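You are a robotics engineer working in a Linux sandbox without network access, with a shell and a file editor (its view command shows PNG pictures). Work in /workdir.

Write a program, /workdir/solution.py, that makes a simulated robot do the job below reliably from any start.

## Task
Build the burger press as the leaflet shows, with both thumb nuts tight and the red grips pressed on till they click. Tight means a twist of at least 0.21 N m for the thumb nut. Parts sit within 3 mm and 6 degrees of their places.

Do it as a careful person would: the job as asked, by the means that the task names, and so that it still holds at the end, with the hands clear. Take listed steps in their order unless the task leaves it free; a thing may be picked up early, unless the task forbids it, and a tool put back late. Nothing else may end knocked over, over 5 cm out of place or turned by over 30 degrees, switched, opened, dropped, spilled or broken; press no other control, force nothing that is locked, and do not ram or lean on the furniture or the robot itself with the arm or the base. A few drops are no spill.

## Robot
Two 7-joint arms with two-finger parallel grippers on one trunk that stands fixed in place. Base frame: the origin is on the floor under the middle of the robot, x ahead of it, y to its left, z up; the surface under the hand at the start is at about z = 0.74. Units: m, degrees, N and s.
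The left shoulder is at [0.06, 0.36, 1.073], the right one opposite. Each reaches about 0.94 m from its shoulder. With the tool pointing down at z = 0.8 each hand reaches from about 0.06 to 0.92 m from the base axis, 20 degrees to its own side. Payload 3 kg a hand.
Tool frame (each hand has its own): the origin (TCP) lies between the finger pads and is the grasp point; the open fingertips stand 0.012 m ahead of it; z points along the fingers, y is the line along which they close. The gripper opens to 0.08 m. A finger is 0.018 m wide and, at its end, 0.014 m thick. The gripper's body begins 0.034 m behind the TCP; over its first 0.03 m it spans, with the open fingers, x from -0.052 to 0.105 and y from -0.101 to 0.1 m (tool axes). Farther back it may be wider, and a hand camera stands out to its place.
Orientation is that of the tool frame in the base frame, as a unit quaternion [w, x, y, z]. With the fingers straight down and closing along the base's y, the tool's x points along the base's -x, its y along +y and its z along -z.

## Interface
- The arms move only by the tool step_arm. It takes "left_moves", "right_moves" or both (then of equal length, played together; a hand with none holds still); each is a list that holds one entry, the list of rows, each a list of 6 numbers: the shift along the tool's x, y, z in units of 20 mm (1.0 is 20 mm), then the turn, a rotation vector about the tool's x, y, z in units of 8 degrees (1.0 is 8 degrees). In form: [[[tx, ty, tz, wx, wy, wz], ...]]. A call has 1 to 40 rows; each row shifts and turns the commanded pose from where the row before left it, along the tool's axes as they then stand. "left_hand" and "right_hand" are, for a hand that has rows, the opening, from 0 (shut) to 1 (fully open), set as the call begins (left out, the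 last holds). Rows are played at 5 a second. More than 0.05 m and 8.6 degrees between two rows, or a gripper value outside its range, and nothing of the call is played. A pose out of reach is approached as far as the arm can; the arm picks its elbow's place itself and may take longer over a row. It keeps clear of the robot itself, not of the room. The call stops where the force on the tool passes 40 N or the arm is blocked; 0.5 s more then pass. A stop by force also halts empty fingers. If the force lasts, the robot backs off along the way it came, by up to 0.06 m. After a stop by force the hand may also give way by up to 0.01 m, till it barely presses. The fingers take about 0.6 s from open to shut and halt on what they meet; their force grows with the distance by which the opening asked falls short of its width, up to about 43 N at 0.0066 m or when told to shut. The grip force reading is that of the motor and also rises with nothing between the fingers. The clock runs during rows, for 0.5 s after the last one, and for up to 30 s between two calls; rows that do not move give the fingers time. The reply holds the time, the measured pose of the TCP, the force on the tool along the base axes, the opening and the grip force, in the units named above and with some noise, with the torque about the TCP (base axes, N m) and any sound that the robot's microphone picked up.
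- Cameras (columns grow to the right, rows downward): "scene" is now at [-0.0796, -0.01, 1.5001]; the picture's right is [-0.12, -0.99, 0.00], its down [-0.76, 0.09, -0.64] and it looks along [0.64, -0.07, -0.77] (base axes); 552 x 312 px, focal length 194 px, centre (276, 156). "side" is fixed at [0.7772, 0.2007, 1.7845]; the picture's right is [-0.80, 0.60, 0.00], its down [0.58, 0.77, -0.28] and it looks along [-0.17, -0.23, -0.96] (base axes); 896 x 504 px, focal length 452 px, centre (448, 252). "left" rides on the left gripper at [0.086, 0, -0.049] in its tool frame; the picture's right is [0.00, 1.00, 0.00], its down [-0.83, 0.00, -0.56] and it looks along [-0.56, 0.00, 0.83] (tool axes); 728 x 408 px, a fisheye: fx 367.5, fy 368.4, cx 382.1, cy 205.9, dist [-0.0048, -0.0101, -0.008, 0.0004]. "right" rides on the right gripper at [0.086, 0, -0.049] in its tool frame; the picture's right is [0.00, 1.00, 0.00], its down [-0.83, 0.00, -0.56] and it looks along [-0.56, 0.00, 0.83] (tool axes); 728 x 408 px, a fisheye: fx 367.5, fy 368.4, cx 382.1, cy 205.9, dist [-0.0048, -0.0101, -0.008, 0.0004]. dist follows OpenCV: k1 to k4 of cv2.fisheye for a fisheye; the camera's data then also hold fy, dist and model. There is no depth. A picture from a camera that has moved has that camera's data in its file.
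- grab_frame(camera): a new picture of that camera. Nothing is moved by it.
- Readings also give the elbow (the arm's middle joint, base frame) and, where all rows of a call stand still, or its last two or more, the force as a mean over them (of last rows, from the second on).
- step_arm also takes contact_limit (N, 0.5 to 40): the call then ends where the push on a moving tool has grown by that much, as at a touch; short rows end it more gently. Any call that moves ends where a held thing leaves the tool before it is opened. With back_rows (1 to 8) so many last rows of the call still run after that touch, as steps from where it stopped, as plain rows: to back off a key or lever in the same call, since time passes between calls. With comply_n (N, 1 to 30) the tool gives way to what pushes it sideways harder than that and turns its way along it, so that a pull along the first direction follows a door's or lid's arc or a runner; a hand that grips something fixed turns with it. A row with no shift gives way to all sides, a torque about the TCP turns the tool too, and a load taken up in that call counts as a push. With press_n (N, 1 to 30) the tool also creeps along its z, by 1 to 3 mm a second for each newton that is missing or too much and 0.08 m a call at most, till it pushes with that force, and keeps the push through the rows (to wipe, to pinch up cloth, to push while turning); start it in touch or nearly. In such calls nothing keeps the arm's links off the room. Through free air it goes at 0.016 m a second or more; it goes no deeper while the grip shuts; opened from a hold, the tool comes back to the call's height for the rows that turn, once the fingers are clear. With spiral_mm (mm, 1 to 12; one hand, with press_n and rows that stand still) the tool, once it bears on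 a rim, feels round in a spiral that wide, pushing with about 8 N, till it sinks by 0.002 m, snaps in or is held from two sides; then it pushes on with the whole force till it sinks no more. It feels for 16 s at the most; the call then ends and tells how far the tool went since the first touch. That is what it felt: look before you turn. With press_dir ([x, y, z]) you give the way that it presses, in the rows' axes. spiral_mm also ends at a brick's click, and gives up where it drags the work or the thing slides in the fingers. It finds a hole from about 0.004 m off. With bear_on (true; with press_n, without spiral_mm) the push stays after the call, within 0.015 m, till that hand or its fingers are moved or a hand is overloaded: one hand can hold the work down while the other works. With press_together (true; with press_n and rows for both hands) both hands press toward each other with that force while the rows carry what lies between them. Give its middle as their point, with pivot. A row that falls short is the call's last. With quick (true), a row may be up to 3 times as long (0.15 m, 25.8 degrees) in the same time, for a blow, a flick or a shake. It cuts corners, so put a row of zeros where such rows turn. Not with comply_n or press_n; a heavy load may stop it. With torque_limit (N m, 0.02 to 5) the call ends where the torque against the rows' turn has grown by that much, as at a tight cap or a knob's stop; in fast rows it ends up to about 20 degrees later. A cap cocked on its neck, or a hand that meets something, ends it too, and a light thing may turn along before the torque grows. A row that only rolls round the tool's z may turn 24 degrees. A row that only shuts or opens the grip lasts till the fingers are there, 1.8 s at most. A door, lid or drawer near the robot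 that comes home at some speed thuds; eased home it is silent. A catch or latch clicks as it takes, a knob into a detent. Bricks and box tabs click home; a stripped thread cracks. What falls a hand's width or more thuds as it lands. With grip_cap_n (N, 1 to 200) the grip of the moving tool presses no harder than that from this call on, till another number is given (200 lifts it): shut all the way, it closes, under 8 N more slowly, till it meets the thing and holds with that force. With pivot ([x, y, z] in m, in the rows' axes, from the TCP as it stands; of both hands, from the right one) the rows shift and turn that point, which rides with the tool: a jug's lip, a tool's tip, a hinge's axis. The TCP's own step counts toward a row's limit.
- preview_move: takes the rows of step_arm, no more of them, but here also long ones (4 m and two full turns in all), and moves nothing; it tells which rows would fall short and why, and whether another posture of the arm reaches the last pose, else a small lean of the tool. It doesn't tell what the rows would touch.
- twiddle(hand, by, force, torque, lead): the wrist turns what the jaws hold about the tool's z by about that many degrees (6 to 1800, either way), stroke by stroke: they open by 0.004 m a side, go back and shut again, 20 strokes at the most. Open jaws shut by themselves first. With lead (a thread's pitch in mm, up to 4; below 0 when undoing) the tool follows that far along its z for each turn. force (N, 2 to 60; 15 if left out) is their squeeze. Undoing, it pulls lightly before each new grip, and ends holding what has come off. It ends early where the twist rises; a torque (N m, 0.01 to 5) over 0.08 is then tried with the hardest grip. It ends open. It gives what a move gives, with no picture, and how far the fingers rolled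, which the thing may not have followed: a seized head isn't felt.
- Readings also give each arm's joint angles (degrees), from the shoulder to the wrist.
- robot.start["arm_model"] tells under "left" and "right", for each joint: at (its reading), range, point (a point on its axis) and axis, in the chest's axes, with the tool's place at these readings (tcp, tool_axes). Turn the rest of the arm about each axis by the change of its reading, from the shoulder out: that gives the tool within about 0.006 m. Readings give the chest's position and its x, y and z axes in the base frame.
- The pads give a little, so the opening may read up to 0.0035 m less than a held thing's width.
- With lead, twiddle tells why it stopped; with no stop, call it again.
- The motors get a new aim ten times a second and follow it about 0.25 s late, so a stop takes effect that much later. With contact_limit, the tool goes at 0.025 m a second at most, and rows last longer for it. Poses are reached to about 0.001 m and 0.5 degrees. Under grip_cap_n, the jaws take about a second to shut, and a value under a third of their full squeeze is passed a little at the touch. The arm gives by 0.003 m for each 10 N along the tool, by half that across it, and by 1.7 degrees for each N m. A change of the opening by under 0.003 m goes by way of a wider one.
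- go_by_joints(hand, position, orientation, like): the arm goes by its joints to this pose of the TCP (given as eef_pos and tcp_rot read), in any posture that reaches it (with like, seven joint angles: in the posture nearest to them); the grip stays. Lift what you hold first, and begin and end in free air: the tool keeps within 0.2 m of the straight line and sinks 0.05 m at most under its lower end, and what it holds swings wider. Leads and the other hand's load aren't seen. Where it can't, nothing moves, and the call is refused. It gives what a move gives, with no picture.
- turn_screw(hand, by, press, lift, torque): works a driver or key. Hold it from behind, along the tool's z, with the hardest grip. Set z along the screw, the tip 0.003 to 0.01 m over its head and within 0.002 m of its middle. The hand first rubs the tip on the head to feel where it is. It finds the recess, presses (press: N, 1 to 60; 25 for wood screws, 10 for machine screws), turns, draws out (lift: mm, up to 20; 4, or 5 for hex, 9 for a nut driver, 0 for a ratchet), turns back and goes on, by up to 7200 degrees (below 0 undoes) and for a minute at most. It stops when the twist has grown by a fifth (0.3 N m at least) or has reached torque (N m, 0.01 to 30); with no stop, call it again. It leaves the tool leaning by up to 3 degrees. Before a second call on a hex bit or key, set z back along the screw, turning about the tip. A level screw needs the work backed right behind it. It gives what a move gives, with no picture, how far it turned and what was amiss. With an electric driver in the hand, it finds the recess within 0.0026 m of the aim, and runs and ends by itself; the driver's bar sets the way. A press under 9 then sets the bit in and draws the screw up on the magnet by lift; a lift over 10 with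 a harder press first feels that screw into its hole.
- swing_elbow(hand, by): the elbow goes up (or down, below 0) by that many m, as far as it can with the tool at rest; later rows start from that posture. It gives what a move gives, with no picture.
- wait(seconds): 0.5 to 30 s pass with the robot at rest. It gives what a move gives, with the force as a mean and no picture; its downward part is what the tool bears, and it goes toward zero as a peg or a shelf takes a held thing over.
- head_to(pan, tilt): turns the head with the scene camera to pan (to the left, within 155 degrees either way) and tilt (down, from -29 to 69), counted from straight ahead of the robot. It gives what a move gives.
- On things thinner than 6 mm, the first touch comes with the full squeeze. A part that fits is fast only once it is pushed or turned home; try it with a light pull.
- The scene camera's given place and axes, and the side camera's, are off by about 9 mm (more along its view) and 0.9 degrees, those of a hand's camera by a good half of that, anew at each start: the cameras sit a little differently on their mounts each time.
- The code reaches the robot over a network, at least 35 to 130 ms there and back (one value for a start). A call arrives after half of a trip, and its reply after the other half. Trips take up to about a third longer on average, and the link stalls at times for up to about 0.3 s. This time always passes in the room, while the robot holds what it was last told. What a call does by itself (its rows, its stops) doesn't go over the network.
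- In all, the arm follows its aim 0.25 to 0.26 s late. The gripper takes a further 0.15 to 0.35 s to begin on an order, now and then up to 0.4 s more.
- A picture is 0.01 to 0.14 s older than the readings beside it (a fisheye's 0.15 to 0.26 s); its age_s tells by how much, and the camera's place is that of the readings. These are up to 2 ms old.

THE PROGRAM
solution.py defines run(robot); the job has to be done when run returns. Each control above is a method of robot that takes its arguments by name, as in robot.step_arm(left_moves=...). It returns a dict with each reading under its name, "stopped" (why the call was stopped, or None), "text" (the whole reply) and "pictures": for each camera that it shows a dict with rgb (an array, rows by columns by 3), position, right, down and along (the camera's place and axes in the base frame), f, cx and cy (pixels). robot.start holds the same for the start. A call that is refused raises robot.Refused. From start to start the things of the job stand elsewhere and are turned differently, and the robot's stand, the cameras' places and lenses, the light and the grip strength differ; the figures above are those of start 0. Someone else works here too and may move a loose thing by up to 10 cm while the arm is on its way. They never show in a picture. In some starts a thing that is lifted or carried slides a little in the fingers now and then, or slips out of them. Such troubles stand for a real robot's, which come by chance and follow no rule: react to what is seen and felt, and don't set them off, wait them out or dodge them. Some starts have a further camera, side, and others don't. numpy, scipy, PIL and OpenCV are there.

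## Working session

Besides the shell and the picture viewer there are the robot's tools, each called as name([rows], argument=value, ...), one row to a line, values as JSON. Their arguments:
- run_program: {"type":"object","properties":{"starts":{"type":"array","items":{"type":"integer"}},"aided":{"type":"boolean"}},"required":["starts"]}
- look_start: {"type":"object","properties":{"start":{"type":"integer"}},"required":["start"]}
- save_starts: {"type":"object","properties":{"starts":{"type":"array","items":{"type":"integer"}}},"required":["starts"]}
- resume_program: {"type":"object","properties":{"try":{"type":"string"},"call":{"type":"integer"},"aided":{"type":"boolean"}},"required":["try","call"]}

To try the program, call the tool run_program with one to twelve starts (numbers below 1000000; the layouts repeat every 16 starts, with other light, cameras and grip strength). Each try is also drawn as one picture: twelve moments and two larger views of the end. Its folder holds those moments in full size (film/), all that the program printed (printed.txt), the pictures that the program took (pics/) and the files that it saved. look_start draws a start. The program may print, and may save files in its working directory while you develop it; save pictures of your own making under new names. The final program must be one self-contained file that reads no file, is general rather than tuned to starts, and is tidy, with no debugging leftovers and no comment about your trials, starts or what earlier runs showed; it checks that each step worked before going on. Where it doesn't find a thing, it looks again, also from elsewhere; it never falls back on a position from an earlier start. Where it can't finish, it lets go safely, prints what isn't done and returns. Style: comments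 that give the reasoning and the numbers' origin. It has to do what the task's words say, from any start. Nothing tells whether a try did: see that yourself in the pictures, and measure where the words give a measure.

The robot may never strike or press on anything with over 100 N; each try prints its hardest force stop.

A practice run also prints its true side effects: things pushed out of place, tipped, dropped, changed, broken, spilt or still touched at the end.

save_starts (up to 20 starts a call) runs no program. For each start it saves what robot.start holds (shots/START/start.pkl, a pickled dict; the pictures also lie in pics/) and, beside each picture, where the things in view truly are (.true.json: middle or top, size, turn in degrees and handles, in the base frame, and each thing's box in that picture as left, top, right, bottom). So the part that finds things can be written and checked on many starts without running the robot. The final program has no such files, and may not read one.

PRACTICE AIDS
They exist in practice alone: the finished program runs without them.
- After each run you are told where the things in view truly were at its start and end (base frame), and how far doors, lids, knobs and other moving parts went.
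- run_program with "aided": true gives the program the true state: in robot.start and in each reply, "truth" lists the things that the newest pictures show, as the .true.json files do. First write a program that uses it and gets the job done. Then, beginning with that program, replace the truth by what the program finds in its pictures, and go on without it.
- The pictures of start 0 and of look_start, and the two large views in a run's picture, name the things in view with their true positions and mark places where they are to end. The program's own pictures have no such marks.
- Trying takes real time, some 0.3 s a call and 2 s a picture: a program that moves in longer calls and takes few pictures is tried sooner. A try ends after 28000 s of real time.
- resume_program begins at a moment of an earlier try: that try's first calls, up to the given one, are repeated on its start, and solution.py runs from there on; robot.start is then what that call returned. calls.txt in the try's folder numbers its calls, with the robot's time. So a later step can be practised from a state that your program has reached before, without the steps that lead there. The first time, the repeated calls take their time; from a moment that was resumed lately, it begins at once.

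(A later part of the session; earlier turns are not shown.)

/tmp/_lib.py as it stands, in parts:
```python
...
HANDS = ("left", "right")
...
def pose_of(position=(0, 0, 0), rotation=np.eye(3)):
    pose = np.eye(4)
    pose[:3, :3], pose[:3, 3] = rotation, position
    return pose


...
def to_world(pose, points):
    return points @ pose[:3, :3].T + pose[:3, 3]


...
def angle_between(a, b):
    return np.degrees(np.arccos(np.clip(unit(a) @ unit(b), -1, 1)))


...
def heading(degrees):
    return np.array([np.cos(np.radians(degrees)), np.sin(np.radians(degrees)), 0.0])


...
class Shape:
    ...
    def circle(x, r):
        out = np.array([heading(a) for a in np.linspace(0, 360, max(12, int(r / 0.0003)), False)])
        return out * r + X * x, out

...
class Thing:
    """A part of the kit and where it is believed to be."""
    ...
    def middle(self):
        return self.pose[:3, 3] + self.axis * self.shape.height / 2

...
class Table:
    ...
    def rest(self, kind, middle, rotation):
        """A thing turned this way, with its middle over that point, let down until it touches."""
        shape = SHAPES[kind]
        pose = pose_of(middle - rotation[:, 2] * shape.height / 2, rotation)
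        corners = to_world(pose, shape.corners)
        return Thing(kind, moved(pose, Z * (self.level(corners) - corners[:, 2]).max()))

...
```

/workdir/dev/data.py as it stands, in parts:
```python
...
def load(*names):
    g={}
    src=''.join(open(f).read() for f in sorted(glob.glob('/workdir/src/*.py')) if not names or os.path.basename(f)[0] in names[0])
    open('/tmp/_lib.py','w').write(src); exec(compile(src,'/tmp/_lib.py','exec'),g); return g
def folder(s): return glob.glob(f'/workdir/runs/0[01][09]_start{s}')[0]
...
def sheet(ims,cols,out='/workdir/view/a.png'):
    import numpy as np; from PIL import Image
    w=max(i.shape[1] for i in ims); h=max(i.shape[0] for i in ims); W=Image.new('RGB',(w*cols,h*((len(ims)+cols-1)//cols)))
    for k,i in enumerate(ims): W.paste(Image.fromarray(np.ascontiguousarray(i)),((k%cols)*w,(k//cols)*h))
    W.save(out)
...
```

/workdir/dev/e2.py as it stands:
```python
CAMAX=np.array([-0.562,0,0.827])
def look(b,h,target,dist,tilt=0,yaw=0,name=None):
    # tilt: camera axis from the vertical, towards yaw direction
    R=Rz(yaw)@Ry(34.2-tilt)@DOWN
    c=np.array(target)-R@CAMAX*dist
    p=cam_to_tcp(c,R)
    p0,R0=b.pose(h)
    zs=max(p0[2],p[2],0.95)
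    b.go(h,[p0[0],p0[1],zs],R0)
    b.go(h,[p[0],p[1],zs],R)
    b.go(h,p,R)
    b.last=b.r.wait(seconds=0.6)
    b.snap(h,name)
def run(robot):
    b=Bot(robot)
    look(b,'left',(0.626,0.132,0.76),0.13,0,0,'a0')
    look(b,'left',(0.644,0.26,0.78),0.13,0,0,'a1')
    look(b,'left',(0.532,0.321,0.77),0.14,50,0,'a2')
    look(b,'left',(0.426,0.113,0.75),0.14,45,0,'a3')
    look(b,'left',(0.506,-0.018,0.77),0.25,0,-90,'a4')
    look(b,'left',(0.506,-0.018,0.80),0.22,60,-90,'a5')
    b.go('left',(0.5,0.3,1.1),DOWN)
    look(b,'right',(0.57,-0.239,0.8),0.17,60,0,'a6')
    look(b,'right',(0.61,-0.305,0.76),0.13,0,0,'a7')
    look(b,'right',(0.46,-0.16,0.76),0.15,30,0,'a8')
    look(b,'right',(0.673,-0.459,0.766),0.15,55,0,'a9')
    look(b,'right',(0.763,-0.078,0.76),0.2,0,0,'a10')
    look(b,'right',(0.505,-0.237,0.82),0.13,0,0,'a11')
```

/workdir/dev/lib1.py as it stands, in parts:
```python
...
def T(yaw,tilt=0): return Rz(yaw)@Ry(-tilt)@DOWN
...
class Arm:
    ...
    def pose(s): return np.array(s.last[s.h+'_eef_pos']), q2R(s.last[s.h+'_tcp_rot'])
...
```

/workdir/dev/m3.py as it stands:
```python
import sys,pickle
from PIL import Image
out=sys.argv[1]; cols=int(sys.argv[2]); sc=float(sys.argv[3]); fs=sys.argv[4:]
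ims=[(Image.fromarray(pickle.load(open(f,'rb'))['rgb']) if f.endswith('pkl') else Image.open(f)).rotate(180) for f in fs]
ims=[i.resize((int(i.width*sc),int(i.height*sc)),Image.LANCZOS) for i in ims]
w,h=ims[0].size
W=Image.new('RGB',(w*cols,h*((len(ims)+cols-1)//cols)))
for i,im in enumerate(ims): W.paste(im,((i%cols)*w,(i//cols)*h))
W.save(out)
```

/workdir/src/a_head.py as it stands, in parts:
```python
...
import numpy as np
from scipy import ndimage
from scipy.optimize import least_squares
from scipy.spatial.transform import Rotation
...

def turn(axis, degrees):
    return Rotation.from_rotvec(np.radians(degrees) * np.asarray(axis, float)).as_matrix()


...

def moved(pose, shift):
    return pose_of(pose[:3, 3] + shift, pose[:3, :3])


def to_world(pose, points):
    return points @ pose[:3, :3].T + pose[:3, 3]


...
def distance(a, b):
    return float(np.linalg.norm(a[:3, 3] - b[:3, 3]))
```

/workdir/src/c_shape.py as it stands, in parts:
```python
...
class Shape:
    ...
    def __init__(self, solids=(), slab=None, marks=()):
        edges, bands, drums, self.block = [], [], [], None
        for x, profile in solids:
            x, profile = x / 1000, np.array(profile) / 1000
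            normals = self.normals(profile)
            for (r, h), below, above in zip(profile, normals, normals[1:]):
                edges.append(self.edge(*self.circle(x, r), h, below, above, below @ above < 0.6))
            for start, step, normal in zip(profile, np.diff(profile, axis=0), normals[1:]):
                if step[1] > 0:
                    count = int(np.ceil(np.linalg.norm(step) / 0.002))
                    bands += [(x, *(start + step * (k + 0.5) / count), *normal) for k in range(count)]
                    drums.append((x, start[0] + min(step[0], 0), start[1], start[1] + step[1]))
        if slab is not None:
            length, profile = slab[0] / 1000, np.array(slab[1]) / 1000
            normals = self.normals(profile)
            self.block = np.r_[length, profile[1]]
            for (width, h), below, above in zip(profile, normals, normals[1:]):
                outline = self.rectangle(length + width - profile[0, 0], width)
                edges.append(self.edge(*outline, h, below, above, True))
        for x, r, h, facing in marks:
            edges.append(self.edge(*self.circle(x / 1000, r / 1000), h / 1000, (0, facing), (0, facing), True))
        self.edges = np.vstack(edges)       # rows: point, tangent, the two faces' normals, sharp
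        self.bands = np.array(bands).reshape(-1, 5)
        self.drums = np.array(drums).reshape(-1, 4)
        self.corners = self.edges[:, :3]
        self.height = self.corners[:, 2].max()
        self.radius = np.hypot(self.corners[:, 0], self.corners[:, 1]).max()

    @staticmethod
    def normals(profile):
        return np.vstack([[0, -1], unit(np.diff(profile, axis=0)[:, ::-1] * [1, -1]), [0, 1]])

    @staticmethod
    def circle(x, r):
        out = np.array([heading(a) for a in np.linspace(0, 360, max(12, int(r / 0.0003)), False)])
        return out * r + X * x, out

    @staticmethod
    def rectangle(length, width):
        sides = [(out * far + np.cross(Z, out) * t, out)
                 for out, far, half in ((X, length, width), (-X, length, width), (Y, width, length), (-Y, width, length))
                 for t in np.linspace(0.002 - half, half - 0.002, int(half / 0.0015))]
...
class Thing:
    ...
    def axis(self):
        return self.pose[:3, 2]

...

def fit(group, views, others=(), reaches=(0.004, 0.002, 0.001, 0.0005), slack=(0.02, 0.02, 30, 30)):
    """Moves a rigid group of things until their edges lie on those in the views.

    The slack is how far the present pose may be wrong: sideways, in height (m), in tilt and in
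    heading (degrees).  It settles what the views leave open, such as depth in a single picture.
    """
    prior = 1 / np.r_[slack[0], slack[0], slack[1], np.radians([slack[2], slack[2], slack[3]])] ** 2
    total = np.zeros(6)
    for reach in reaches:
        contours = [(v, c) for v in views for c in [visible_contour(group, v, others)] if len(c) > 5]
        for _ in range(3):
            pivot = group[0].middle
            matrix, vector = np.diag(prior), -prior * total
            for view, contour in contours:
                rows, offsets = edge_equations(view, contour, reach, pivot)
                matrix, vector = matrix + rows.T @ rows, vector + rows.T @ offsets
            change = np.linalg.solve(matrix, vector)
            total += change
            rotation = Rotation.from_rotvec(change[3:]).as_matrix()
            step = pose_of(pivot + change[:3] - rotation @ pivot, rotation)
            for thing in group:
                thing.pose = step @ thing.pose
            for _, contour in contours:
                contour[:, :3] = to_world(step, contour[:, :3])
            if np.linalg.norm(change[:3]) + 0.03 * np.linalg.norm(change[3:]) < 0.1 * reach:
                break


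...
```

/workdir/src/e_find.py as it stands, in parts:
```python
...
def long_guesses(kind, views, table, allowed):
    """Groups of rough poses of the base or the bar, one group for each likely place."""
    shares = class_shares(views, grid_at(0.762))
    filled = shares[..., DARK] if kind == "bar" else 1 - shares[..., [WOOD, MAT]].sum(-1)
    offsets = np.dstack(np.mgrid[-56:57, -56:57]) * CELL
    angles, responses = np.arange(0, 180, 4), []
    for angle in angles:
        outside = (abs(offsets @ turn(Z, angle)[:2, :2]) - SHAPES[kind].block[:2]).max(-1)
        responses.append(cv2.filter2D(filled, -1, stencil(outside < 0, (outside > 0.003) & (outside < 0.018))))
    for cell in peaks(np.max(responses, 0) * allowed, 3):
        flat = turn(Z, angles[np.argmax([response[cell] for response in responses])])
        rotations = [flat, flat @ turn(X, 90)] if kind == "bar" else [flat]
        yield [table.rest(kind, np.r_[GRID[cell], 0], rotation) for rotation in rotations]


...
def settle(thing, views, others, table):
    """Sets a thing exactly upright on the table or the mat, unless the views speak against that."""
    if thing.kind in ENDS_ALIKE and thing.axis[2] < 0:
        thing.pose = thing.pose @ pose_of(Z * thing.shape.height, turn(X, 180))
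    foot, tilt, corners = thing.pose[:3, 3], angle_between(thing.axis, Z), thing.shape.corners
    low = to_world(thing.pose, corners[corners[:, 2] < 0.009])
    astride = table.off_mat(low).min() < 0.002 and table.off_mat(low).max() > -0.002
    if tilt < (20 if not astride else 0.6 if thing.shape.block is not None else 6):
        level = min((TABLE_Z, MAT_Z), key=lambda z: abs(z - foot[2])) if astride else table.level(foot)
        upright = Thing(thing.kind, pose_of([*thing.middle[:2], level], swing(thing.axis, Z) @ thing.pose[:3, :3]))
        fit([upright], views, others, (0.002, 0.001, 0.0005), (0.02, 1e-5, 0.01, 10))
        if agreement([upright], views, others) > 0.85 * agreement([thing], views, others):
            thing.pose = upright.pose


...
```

View /workdir/start0/pics/000_side.png

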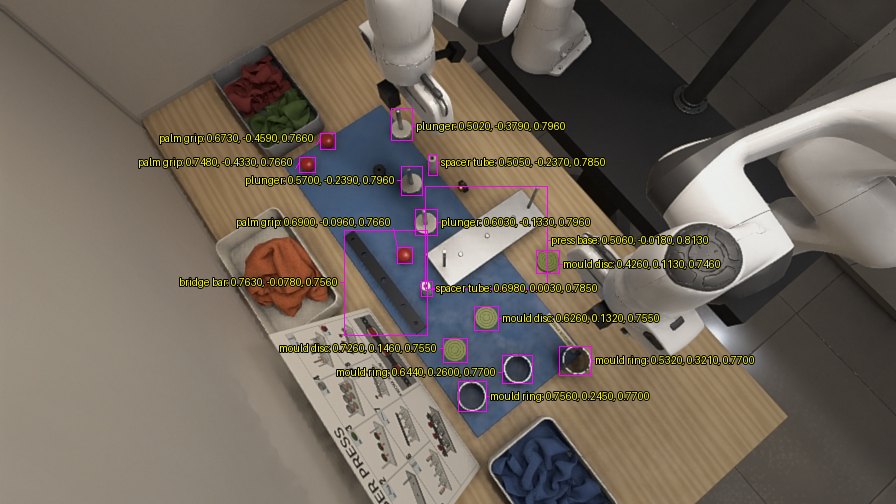

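```bash
cd /workdir/dev; cat > t13.py <<'E'
from data import *
g=load(); globals().update(g)
for s in range(16,32):
    F=[Thing(*x) for x in pickle.load(open(folder(s)+'/found.pkl','rb'))][:18]
    o=f'L{s-16}';k0=''
    for t in F:
        tl=angle_between(t.axis,Z)
        if t.kind!=k0: o+=' '+t.kind[:2].upper(); k0=t.kind
        o+=f' {t.middle[0]*100:.0f},{t.middle[1]*100:.0f}'+(f'/{tl:.0f}' if tl>.5 else '')+(f'y{(np.degrees(np.arctan2(t.pose[1,0],t.pose[0,0])))%180:.0f}' if t.kind in('base','bar') else '')
    print(o)
E
python3 t13.py; python3 -c "
import pickle
s=pickle.load(open('/workdir/shots/0/start.pkl','rb'))
print(s.keys()); import json; print(s['arm_model']['left'])"
```

```text
L0 BA 51,-2/1y179 BA 76,-8y91 DI 63,13 72,15 43,11 GR 69,-10 75,-43 67,-46 PL 50,-38 57,-24 60,-13 TU 70,0 51,-24 NU 61,-31 103,-36/123 RI 64,26 53,32 76,24
L1 BA 59,-17y90 BA 77,-17y91 DI 65,3 56,3 51,19 GR 77,-45 66,-56 40,-54/77 PL 48,-48/15 47,-34 64,-41 TU 72,6 78,21 NU 47,-16 76,2 RI 62,20 75,13 47,6
L2 BA 64,-27y90 BA 82,-27y91 DI 80,-0 74,-15 54,1/15 GR 85,-57 77,-67 52,-44 PL 76,-59 52,-58 67,-56 TU 73,-32 51,-17/90 NU 52,-22 88,-29 RI 68,-5 70,9 80,10
L3 BA 53,-21/3y113 BA 76,-29y76 DI 71,1 79,4 59,4 GR 63,-41 73,-55 45,-42/76 PL 56,-55 65,-54 74,-7 TU 72,-12 89,-24 NU 87,-41 84,-52 RI 67,16 79,17 54,15/14
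L4 BA 51,-18/2y149 BA 82,-17y91 DI 70,5 58,2 80,20 GR 62,-50 71,-54 60,-56 PL 85,-49 68,-40 83,-40 TU 71,-14 63,28/90 NU 60,-33 77,-26 RI 71,14 61,11 79,11
L5 BA 59,-17y90 BA 77,-17y91 DI 72,5 62,4 41,-1 GR 62,-51 67,-45 76,-56 PL 48,-40/16 77,-48 77,-36 TU 70,-29 49,1 NU 68,-22 48,-20 RI 66,19 58,19 77,18
L6 BA 59,-22y90 BA 77,-22y91 DI 67,15 48,1/13 43,-25 GR 58,-49 49,-52/15 48,-40 PL 82,-48/19 52,-59 69,-60 TU 59,9 77,-4 NU 70,-2 71,-24 RI 58,17 77,10 48,-16/11
L7 BA 64,-12y90 BA 82,-12y91 DI 70,8 79,9 49,-4 GR 64,-45 74,-49 56,-48 PL 57,-35 88,-32/17 69,-35 TU 87,-25 71,35/84 NU 76,2 84,-47 RI 61,25 71,21 81,25
L8 BA 59,-27y90 BA 80,-26y92 DI 74,2 65,-4 56,-7 GR 76,-57 56,-57 84,-50 PL 53,-65 65,-50 76,-65 TU 55,1 68,-25 NU 49,-17/12 54,-48 RI 59,14/15 77,11 47,-7
L9 BA 59,3y90 BA 78,5y93 DI 59,25 70,15 74,24 GR 55,-19 73,-21 65,-15 PL 48,-1/14 64,-36 64,-27 TU 66,-20 51,40 NU 72,-9 77,-27 RI 66,38 67,23 47,24
L10 BA 64,-7y90 BA 82,-7y91 DI 72,12 79,14 55,14/22 GR 69,-32 73,-44 84,-44 PL 53,-9/14 62,-44 83,-33 TU 84,23 88,-21 NU 75,5 53,-33 RI 62,24 61,32 72,22
L11 BA 51,-12/3y42 BA 82,-12y91 DI 63,10 76,-9 58,22 GR 74,-40 83,-38 52,-30 PL 53,-38/16 85,-46 71,-22 TU 82,7 84,27 NU 64,-32 72,-50 RI 69,24 80,18 52,14
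L12 BA 69,-7y90 BA 87,-7y91 DI 69,13 53,-12 53,1 GR 74,-38 73,-46 57,-33 PL 86,-36 61,-44 68,-27 TU 80,-14 82,-18 NU 67,-35 59,-19/11 RI 82,30 79,4 57,15
L13 BA 59,-12y90 BA 77,-12y91 DI 63,8 52,27 40,0 GR 65,-48 57,-49 78,-47 PL 48,-13/16 48,-42 56,-36 TU 74,12 67,-8 NU 66,-37 71,-4 RI 66,26 54,11 77,25
L14 BA 53,-18y116 BA 77,-17y91 DI 74,4 65,8 49,8/14 GR 69,-20 83,-39 47,-45 PL 57,-51 56,-38 83,-45/15 TU 70,-8 51,2 NU 68,1 49,-37/14 RI 60,22 57,14 78,20
L15 BA 59,3y90 BA 77,3y91 DI 64,26 53,28 77,28 GR 58,-32 66,-28 79,-29 PL 48,-5/13 56,-17 76,-17 TU 64,-22 48,24 NU 49,-24/43 49,-14/45 RI 53,39 69,8 47,17
dict_keys(['stopped', 'text', 'time_s', 'left_eef_pos', 'left_tcp_rot', 'left_ft_force', 'left_torque', 'left_grip_width', 'left_grasp_force', 'left_joint angles', 'left_elbow', 'right_eef_pos', 'right_tcp_rot', 'right_ft_force', 'right_torque', 'right_grip_width', 'right_grasp_force', 'right_joint angles', 'right_elbow', 'chest position', 'chest axes', 'head pan, tilt', 'pictures', 'arm_model'])
{'at': [7.24, -15.24, 5.86, 135.17, 1.77, 60.01, 12.01], 'range': [[-164.0, 164.0], [-99.0, 99.0], [-164.0, 164.0], [6.0, 174.0], [-164.0, 164.0], [-33.0, 179.0], [-209.0, 119.0]], 'point': [[0.06, 0.36, 0.0], [0.06, 0.36, 0.0], [-0.0224, 0.3705, 0.3049], [0.0551, 0.3521, 0.3265], [0.4202, 0.2719, 0.206], [0.4202, 0.2719, 0.206], [0.5062, 0.2535, 0.099]], 'axis': [[0.0, 0.0, -1.0], [0.1261, 0.992, 0.0], [0.2608, -0.0332, -0.9648], [0.2231, 0.9744, 0.0268], [-0.8472, 0.1802, 0.4998], [0.2081, 0.9781, 0.0], [-0.0001, 0.0, 1.0]], 'slides': [False, False, False, False, False, False, False], 'tcp': [0.5062, 0.2535, -0.001], 'tool_axes': [[-1.0, 0.0001, -0.0001], [0.0001, 1.0, 0.0], [0.0001, 0.0, -1.0]]}
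```

```bash
cd /workdir; ls runs/003_start0 runs/002_start0 | head -80 | tr '\n' ' '; echo; grep -n -i -E "tw|nut|n0|n1" runs/008_start1/log.txt | cut -c1-330 | head -30
```

```text
runs/002_start0: calls.txt film film.png leaf0.pkl leaf0.png leaf1.pkl leaf1.png leaf2.pkl leaf2.png leaf3.pkl leaf3.png leaf4.pkl leaf4.png pics printed.txt solution.py  runs/003_start0: a0.pkl a0.png a1.pkl a1.png a10.pkl a10.png a11.pkl a11.png a2.pkl a2.png a3.pkl a3.png a4.pkl a4.png a5.pkl a5.png a6.pkl a6.png a7.pkl a7.png a8.pkl a8.png a9.pkl a9.png calls.txt film film.png pics printed.txt solution.py 
2:n0 touch 313.5 [ 0.5853 -0.2958  0.8748] [ 0.  0. 30.] F [0.3, 0.4, -0.1] M [0.03, 0.05, 0.03] w 0.0309 42.6 j7 13.5 stopped in row 2 (right hand): the force on the tool changed by as much as was asked; the commanded pose now lies on the row's line, as far along as the tool got
3:tw 382.9 [ 0.586  -0.2964  0.8701]  F [0.5, 0.4, -0.3] M [0.0, 0.01, 0.0] w 0.0485 0.1 j7 97.0 fingers rolled: 990.0 | strokes: 7
4:tw 455.0 [ 0.5854 -0.2962  0.8682]  F [0.8, -0.1, -0.2] M [0.0, -0.03, 0.02] w 0.0489 0.0 j7 118.8 fingers rolled: 940.0 | strokes: 6
5:tw 498.2 [ 0.5851 -0.2964  0.8677]  F [0.0, -0.1, 0.6] M [0.0, 0.04, 0.03] w 0.0477 0.0 j7 67.6 fingers rolled: 293.0 | strokes: 4 | stopped: the twist at the wrist rose to the torque asked for
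```

```bash
cd /workdir; python3 - <<'E'
from PIL import Image
import glob
print(sorted(glob.glob('runs/007_start1/film/*'))[:20])
im=Image.open('runs/007_start1/film.png'); print(im.size)
fs=sorted(glob.glob('runs/007_start1/film/*'))
print(Image.open(fs[0]).size)
E
```

```text
['runs/007_start1/film/00_0s.png', 'runs/007_start1/film/01_19s.png', 'runs/007_start1/film/02_40s.png', 'runs/007_start1/film/03_58s.png', 'runs/007_start1/film/04_81s.png', 'runs/007_start1/film/05_99s.png', 'runs/007_start1/film/06_124s.png', 'runs/007_start1/film/07_148s.png', 'runs/007_start1/film/08_184s.png', 'runs/007_start1/film/09_219s.png', 'runs/007_start1/film/10_275s.png', 'runs/007_start1/film/11_320s.png']
(1280, 1000)
(640, 400)
```

View /workdir/runs/007_start1/film.png

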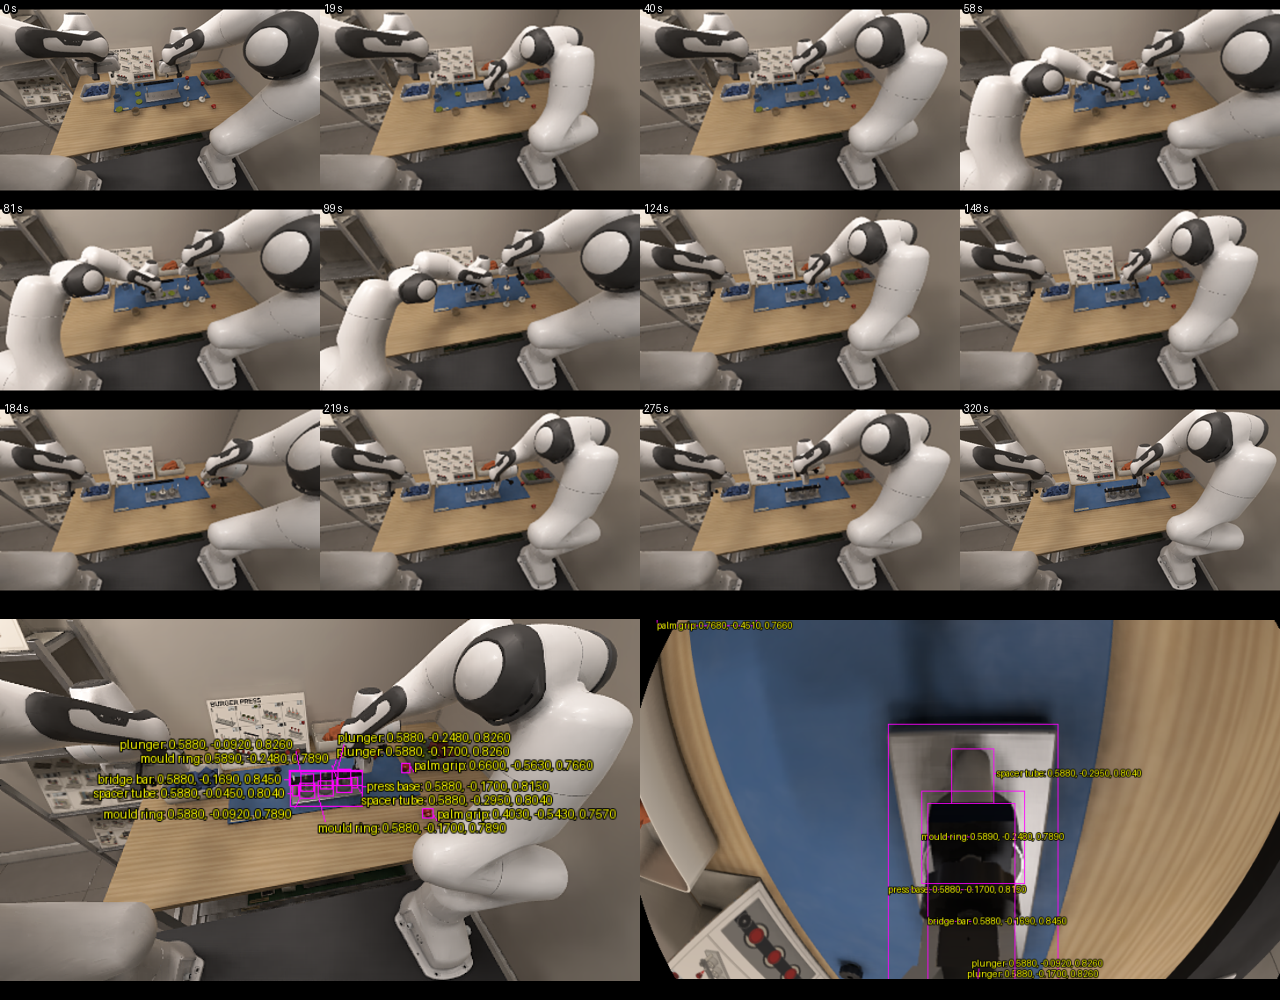

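```bash
cd /workdir; grep -v "^ *$" dev/e2.py | tail -25; python3 dev/m3.py view/a.png 4 0.42 runs/003_start0/a{0..11}.png
```

```text
    R=Rz(yaw)@Ry(34.2-tilt)@DOWN
    c=np.array(target)-R@CAMAX*dist
    p=cam_to_tcp(c,R)
    p0,R0=b.pose(h)
    zs=max(p0[2],p[2],0.95)
    b.go(h,[p0[0],p0[1],zs],R0)
    b.go(h,[p[0],p[1],zs],R)
    b.go(h,p,R)
    b.last=b.r.wait(seconds=0.6)
    b.snap(h,name)
def run(robot):
    b=Bot(robot)
    look(b,'left',(0.626,0.132,0.76),0.13,0,0,'a0')
    look(b,'left',(0.644,0.26,0.78),0.13,0,0,'a1')
    look(b,'left',(0.532,0.321,0.77),0.14,50,0,'a2')
    look(b,'left',(0.426,0.113,0.75),0.14,45,0,'a3')
    look(b,'left',(0.506,-0.018,0.77),0.25,0,-90,'a4')
    look(b,'left',(0.506,-0.018,0.80),0.22,60,-90,'a5')
    b.go('left',(0.5,0.3,1.1),DOWN)
    look(b,'right',(0.57,-0.239,0.8),0.17,60,0,'a6')
    look(b,'right',(0.61,-0.305,0.76),0.13,0,0,'a7')
    look(b,'right',(0.46,-0.16,0.76),0.15,30,0,'a8')
    look(b,'right',(0.673,-0.459,0.766),0.15,55,0,'a9')
    look(b,'right',(0.763,-0.078,0.76),0.2,0,0,'a10')
    look(b,'right',(0.505,-0.237,0.82),0.13,0,0,'a11')
```

View /workdir/view/a.png

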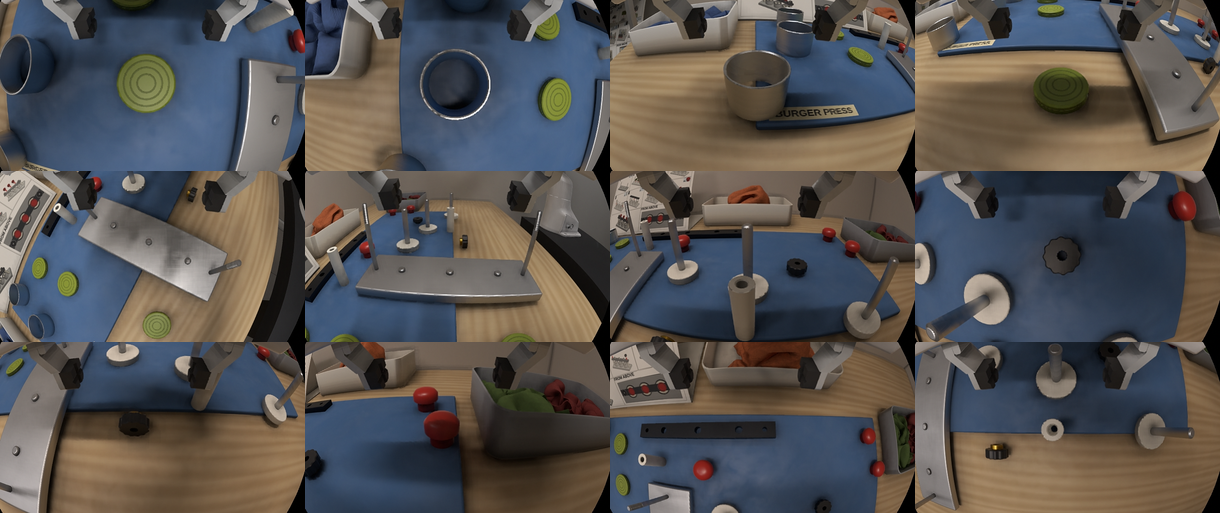

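```bash
cd /workdir/dev; cat > t14.py <<'E'
from data import *
g=load(); globals().update(g)
ims=[]
B=[(-.021,.021,.103,-.11,-.034),(-.053,-.02,.016,-.11,-.046),(.065,.118,.022,-.10,-.04),(.02,.08,.015,-.11,-.065)]
for s in range(0,16):
    st=pickle.load(open(f'/workdir/shots/{s}/start.pkl','rb'))
    for cam in('side','scene'):
      if cam not in st['pictures']: continue
      p=st['pictures'][cam]; R=np.c_[p['right'],p['down'],p['along']]
      for h in HANDS:
        q=st[h+'_tcp_rot']; T=pose_of(st[h+'_eef_pos'],Rotation.from_quat(q[1:]+q[:1]).as_matrix())
        def pr(x):
            c=(to_world(T,np.array(x,float))-p['position'])@R; return c[...,:2]/c[...,2:]*p['f']+[p['cx'],p['cy']]
        c=pr([[0,0,-.09]])[0]; r=.16*p['f']/np.linalg.norm(T[:3,3]-p['position']); z=150/r
        if cam!='side' or not(r*.7<c[0]<p['rgb'].shape[1]-r*.7 and r*.7<c[1]<p['rgb'].shape[0]-r*.7): continue
        im=cv2.warpAffine(np.array(p['rgb']),np.array([[z,0,-(c[0]-r)*z],[0,z,-(c[1]-r)*z]]),(300,300),flags=cv2.INTER_CUBIC)
        for rr,zz,col in((.044,-.112,(255,0,0)),(.1,-.13,(0,255,0))):
            u=(pr([heading(a)*rr+Z*zz for a in range(0,360,15)])-c+r)*z
            for k,v in enumerate(u): cv2.circle(im,tuple(int(a) for a in v),3 if k in(0,6) else 1,(0,0,255) if k==6 else col,-1)
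        ims.append(im)
print(len(ims)); sheet(ims[:12],4)
E
python3 t14.py
```

```text
26
```

View /workdir/view/a.png

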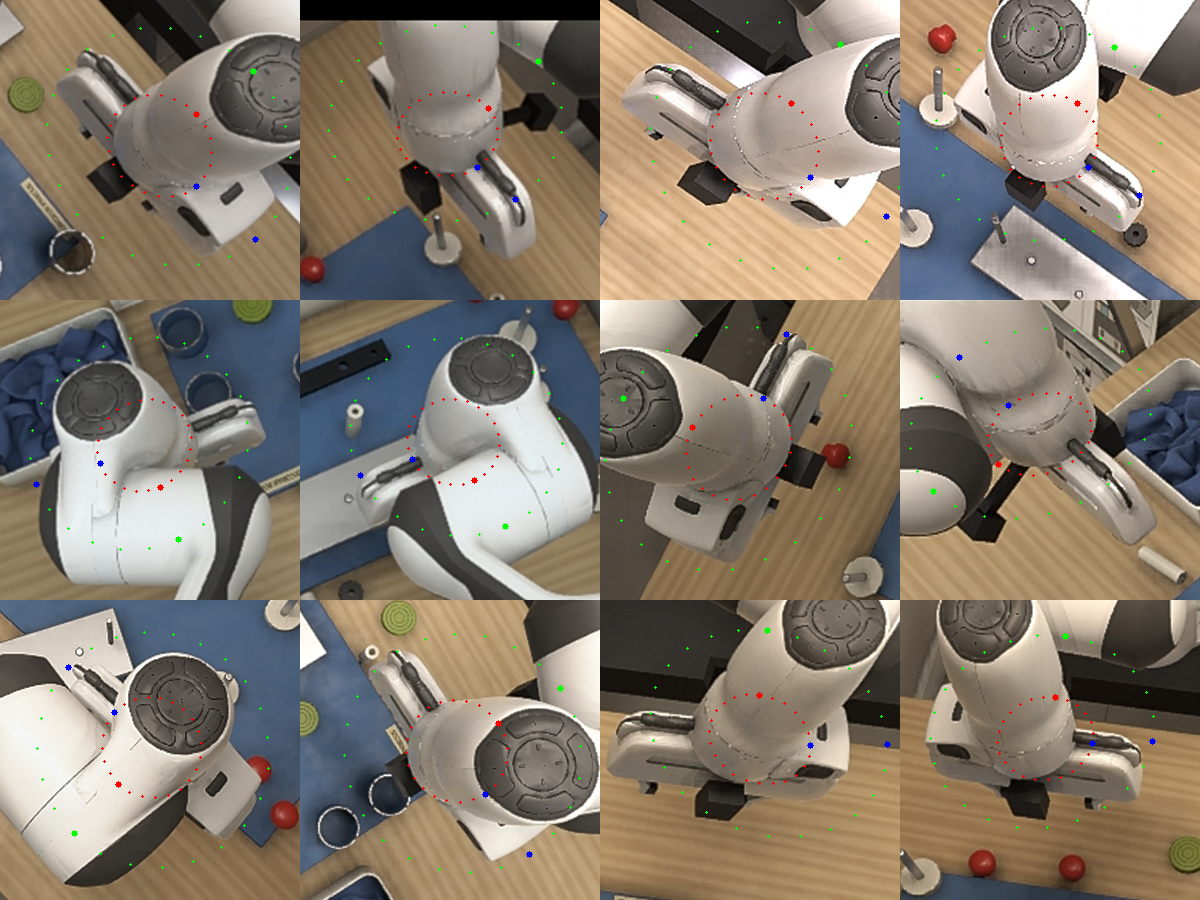

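```bash
cd /workdir; python3 - <<'E'
import re
p='src/a_head.py'; s=open(p).read()
s=s.replace('''def turn(axis, degrees):''','''def dot(a, b):
    return (a * b).sum(-1, keepdims=True)


def turn(axis, degrees):''')
s=s.replace('''def moved(pose, shift):
    return pose_of(pose[:3, 3] + shift, pose[:3, :3])
''','''def moved(pose, shift):
    return pose + pose_of(shift, np.eye(3)) - np.eye(4)


def turned(pose, rotation, pivot):
    return pose_of(pivot - rotation @ pivot, rotation) @ pose
''')
s=s.replace('''    return float(np.linalg.norm(a[:3, 3] - b[:3, 3]))
''','''    return float(np.linalg.norm(a[:3, 3] - b[:3, 3]))


def turn_between(a, b):
    """The rotation vector, in degrees and in the axes of pose a, that turns it like pose b."""
    return np.degrees(Rotation.from_matrix(a[:3, :3].T @ b[:3, :3]).as_rotvec())
''')
s=s.replace("from scipy import ndimage\n","from scipy import linalg, ndimage\n")
open(p,'w').write(s)

p='src/c_shape.py'; s=open(p).read()
s=s.replace('''        self.radius = np.hypot(self.corners[:, 0], self.corners[:, 1]).max()
''','''        self.radius = np.hypot(self.corners[:, 0], self.corners[:, 1]).max()
        self.surface = np.vstack([self.corners[::2], *self.faces()])

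    def faces(self):
        """Points about 6 mm apart on the sides and the tops."""
        for x, r, h, _, _ in self.bands[::3]:
            yield self.circle(x, r)[0][::3] + Z * h
        for x, r, _, high in self.drums:
            for inner in np.arange(0.003, r - 0.004, 0.006):
                yield self.circle(x, inner)[0][::3] + Z * high
        if self.block is not None:
            length, width, high = self.block
            yield np.array(list(itertools.product(np.arange(0.004 - length, length, 0.006),
                                                  np.arange(0.004 - width, width, 0.006), [high + 0.002 * (width > 0.02)])))
''')
s=s.replace('''def fit(group, views, others=(), reaches=(0.004, 0.002, 0.001, 0.0005), slack=(0.02, 0.02, 30, 30)):
    """Moves a rigid group of things until their edges lie on those in the views.

    The slack is how far the present pose may be wrong: sideways, in height (m), in tilt and in
    heading (degrees).  It settles what the views leave open, such as depth in a single picture.
    """
    prior = 1 / np.r_[slack[0], slack[0], slack[1], np.radians([slack[2], slack[2], slack[3]])] ** 2
''','''# How far a pose may be wrong along (m) and about (degrees) each axis.  This settles what the
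# views leave open, such as the depth in a single picture.
FREE = (0.02, 0.02, 0.02, 30, 30, 30)
SLIDING = (0.02, 0.02, 1e-5, 0.01, 0.01, 10)


def fit(group, views, others=(), reaches=(0.004, 0.002, 0.001, 0.0005), slack=FREE, axes=np.eye(3)):
    """Moves a rigid group of things until their edges lie on those in the views."""
    firmness = 1 / np.r_[slack[:3], np.radians(slack[3:])]
    root = linalg.block_diag(axes, axes) * firmness
    prior = root @ root.T
''')
s=s.replace("matrix, vector = np.diag(prior), -prior * total","matrix, vector = prior, -prior @ total")
s=s.replace('''            rotation = Rotation.from_rotvec(change[3:]).as_matrix()
            step = pose_of(pivot + change[:3] - rotation @ pivot, rotation)
''','''            step = motion(change, pivot)
''')
s=s.replace('''            rotation = Rotation.from_rotvec(change[3:]).as_matrix()
            thing.pose = pose_of(thing.middle + change[:3] - rotation @ thing.middle, rotation) @ thing.pose
''','''            thing.pose = motion(change, thing.middle) @ thing.pose
''')
s=s.replace('''# How far a pose may be wrong along''','''def motion(change, pivot):
    """The transform for a solution of these equations."""
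    return moved(turned(np.eye(4), Rotation.from_rotvec(change[3:]).as_matrix(), pivot), change[:3])


# How far a pose may be wrong along''')
s=s.replace("[high + 0.002 * (width > 0.02)]","[high]").replace("self.block = np.r_[length, profile[1]]","self.block = np.r_[length, profile[-1]]")
open(p,'w').write(s)
p='src/e_find.py'; s=open(p).read()
s=s.replace("(0.002, 0.001, 0.0005), (0.02, 1e-5, 0.01, 10))","(0.002, 0.001, 0.0005), SLIDING)")
s=s.replace('''        rotations = [flat, flat @ turn(X, 90)] if kind == "bar" else [flat]
        yield [table.rest(kind, np.r_[GRID[cell], 0], rotation) for rotation in rotations]
''','''        yield [table.rest(kind, np.r_[GRID[cell], 0], flat)]
''')
open(p,'w').write(s)
E
grep -n "block" src/*.py | head -20; grep -n -E "^(b |g0)" runs/007_start1/log.txt runs/008_start1/log.txt | cut -c1-220 | head -12
```

```text
src/c_shape.py:12:        edges, bands, drums, self.block = [], [], [], None
src/c_shape.py:26:            self.block = np.r_[length, profile[-1]]
src/c_shape.py:47:        if self.block is not None:
src/c_shape.py:48:            length, width, high = self.block
src/c_shape.py:102:        if self.block is not None:
src/c_shape.py:103:            t0 = (self.block * [-1, -1, 0] - grow - points) / ray
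src/c_shape.py:104:            t1 = (self.block + grow - points) / ray
src/c_shape.py:227:    root = linalg.block_diag(axes, axes) * firmness
src/e_find.py:76:        outside = (abs(offsets @ turn(Z, angle)[:2, :2]) - SHAPES[kind].block[:2]).max(-1)
src/e_find.py:123:    if b.shape.block is not None:
src/e_find.py:125:    if a.shape.block is not None:
src/e_find.py:126:        return bool((abs(to_local(a.pose, b.middle) - Z * 0.01) < a.shape.block + [0, 0, 0.004]).all())
src/e_find.py:143:    if tilt < (20 if not astride else 0.6 if thing.shape.block is not None else 6):
runs/007_start1/log.txt:67:b down 259.9 [ 0.7685 -0.1702  0.7634] [ 0.5 -0.2 -0.1] F [1.0, 0.7, -0.1] M [0.0, 0.01, 0.02] w 0.0499 0.0 j7 -65.0 
runs/007_start1/log.txt:68:b shut 261.7 [ 0.7682 -0.1705  0.7636] [ 0.  -0.4  0.1] F [0.5, 0.6, -0.1] M [0.23, -0.01, 0.01] w 0.0299 42.7 j7 -65.3 
runs/007_start1/log.txt:69:b up 263.2 [ 0.7693 -0.171   0.9297] [ 1.1 -0.8 -0.3] F [-0.7, 0.6, -3.7] M [0.0, 0.01, 0.01] w 0.0299 42.5 j7 -67.3 
runs/007_start1/log.txt:70:b above 267.0 [ 0.5882 -0.1701  0.9028] [ 0.5 -0.1  0.3] F [0.6, -0.4, -3.2] M [0.02, 0.01, 0.0] w 0.0299 43.5 j7 -61.6 
runs/007_start1/log.txt:71:b in 271.8 [ 0.5885 -0.1706  0.8527] [ 0.8 -0.6  4.2] F [-0.3, 0.2, -1.8] M [0.02, 0.04, -0.02] w 0.0299 42.4 j7 -57.5 stopped in row 14 (right hand): the force on the tool changed by as much a
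runs/007_start1/log.txt:72:b open 273.6 [ 0.5875 -0.1704  0.8525] [-1.   0.2 -0.2] F [0.5, -0.4, 1.1] M [-0.01, -0.02, -0.03] w 0.0448 0.2 j7 -57.5 
runs/008_start1/log.txt:6:g0 down 510.6 [ 0.6634 -0.5643  0.7924] [ 3.4 -1.3 18.4] F [-9.6, 2.4, 35.2] M [-1.47, 0.15, -0.43] w 0.0546 0.0 j7 -31.8 
runs/008_start1/log.txt:7:g0 shut 512.4 [ 0.6617 -0.5621  0.7788] [ -1.7   2.2 -13.6] F [-1.8, 0.9, 11.1] M [-0.05, 0.08, -0.04] w 0.0347 43.0 j7 -34.3 
runs/008_start1/log.txt:8:g0 up 514.0 [ 0.6605 -0.563   0.9552] [-1.2 -0.9 -4.8] F [0.0, 0.4, -0.7] M [-0.01, -0.02, 0.01] w 0.0347 43.1 j7 -28.2 
```

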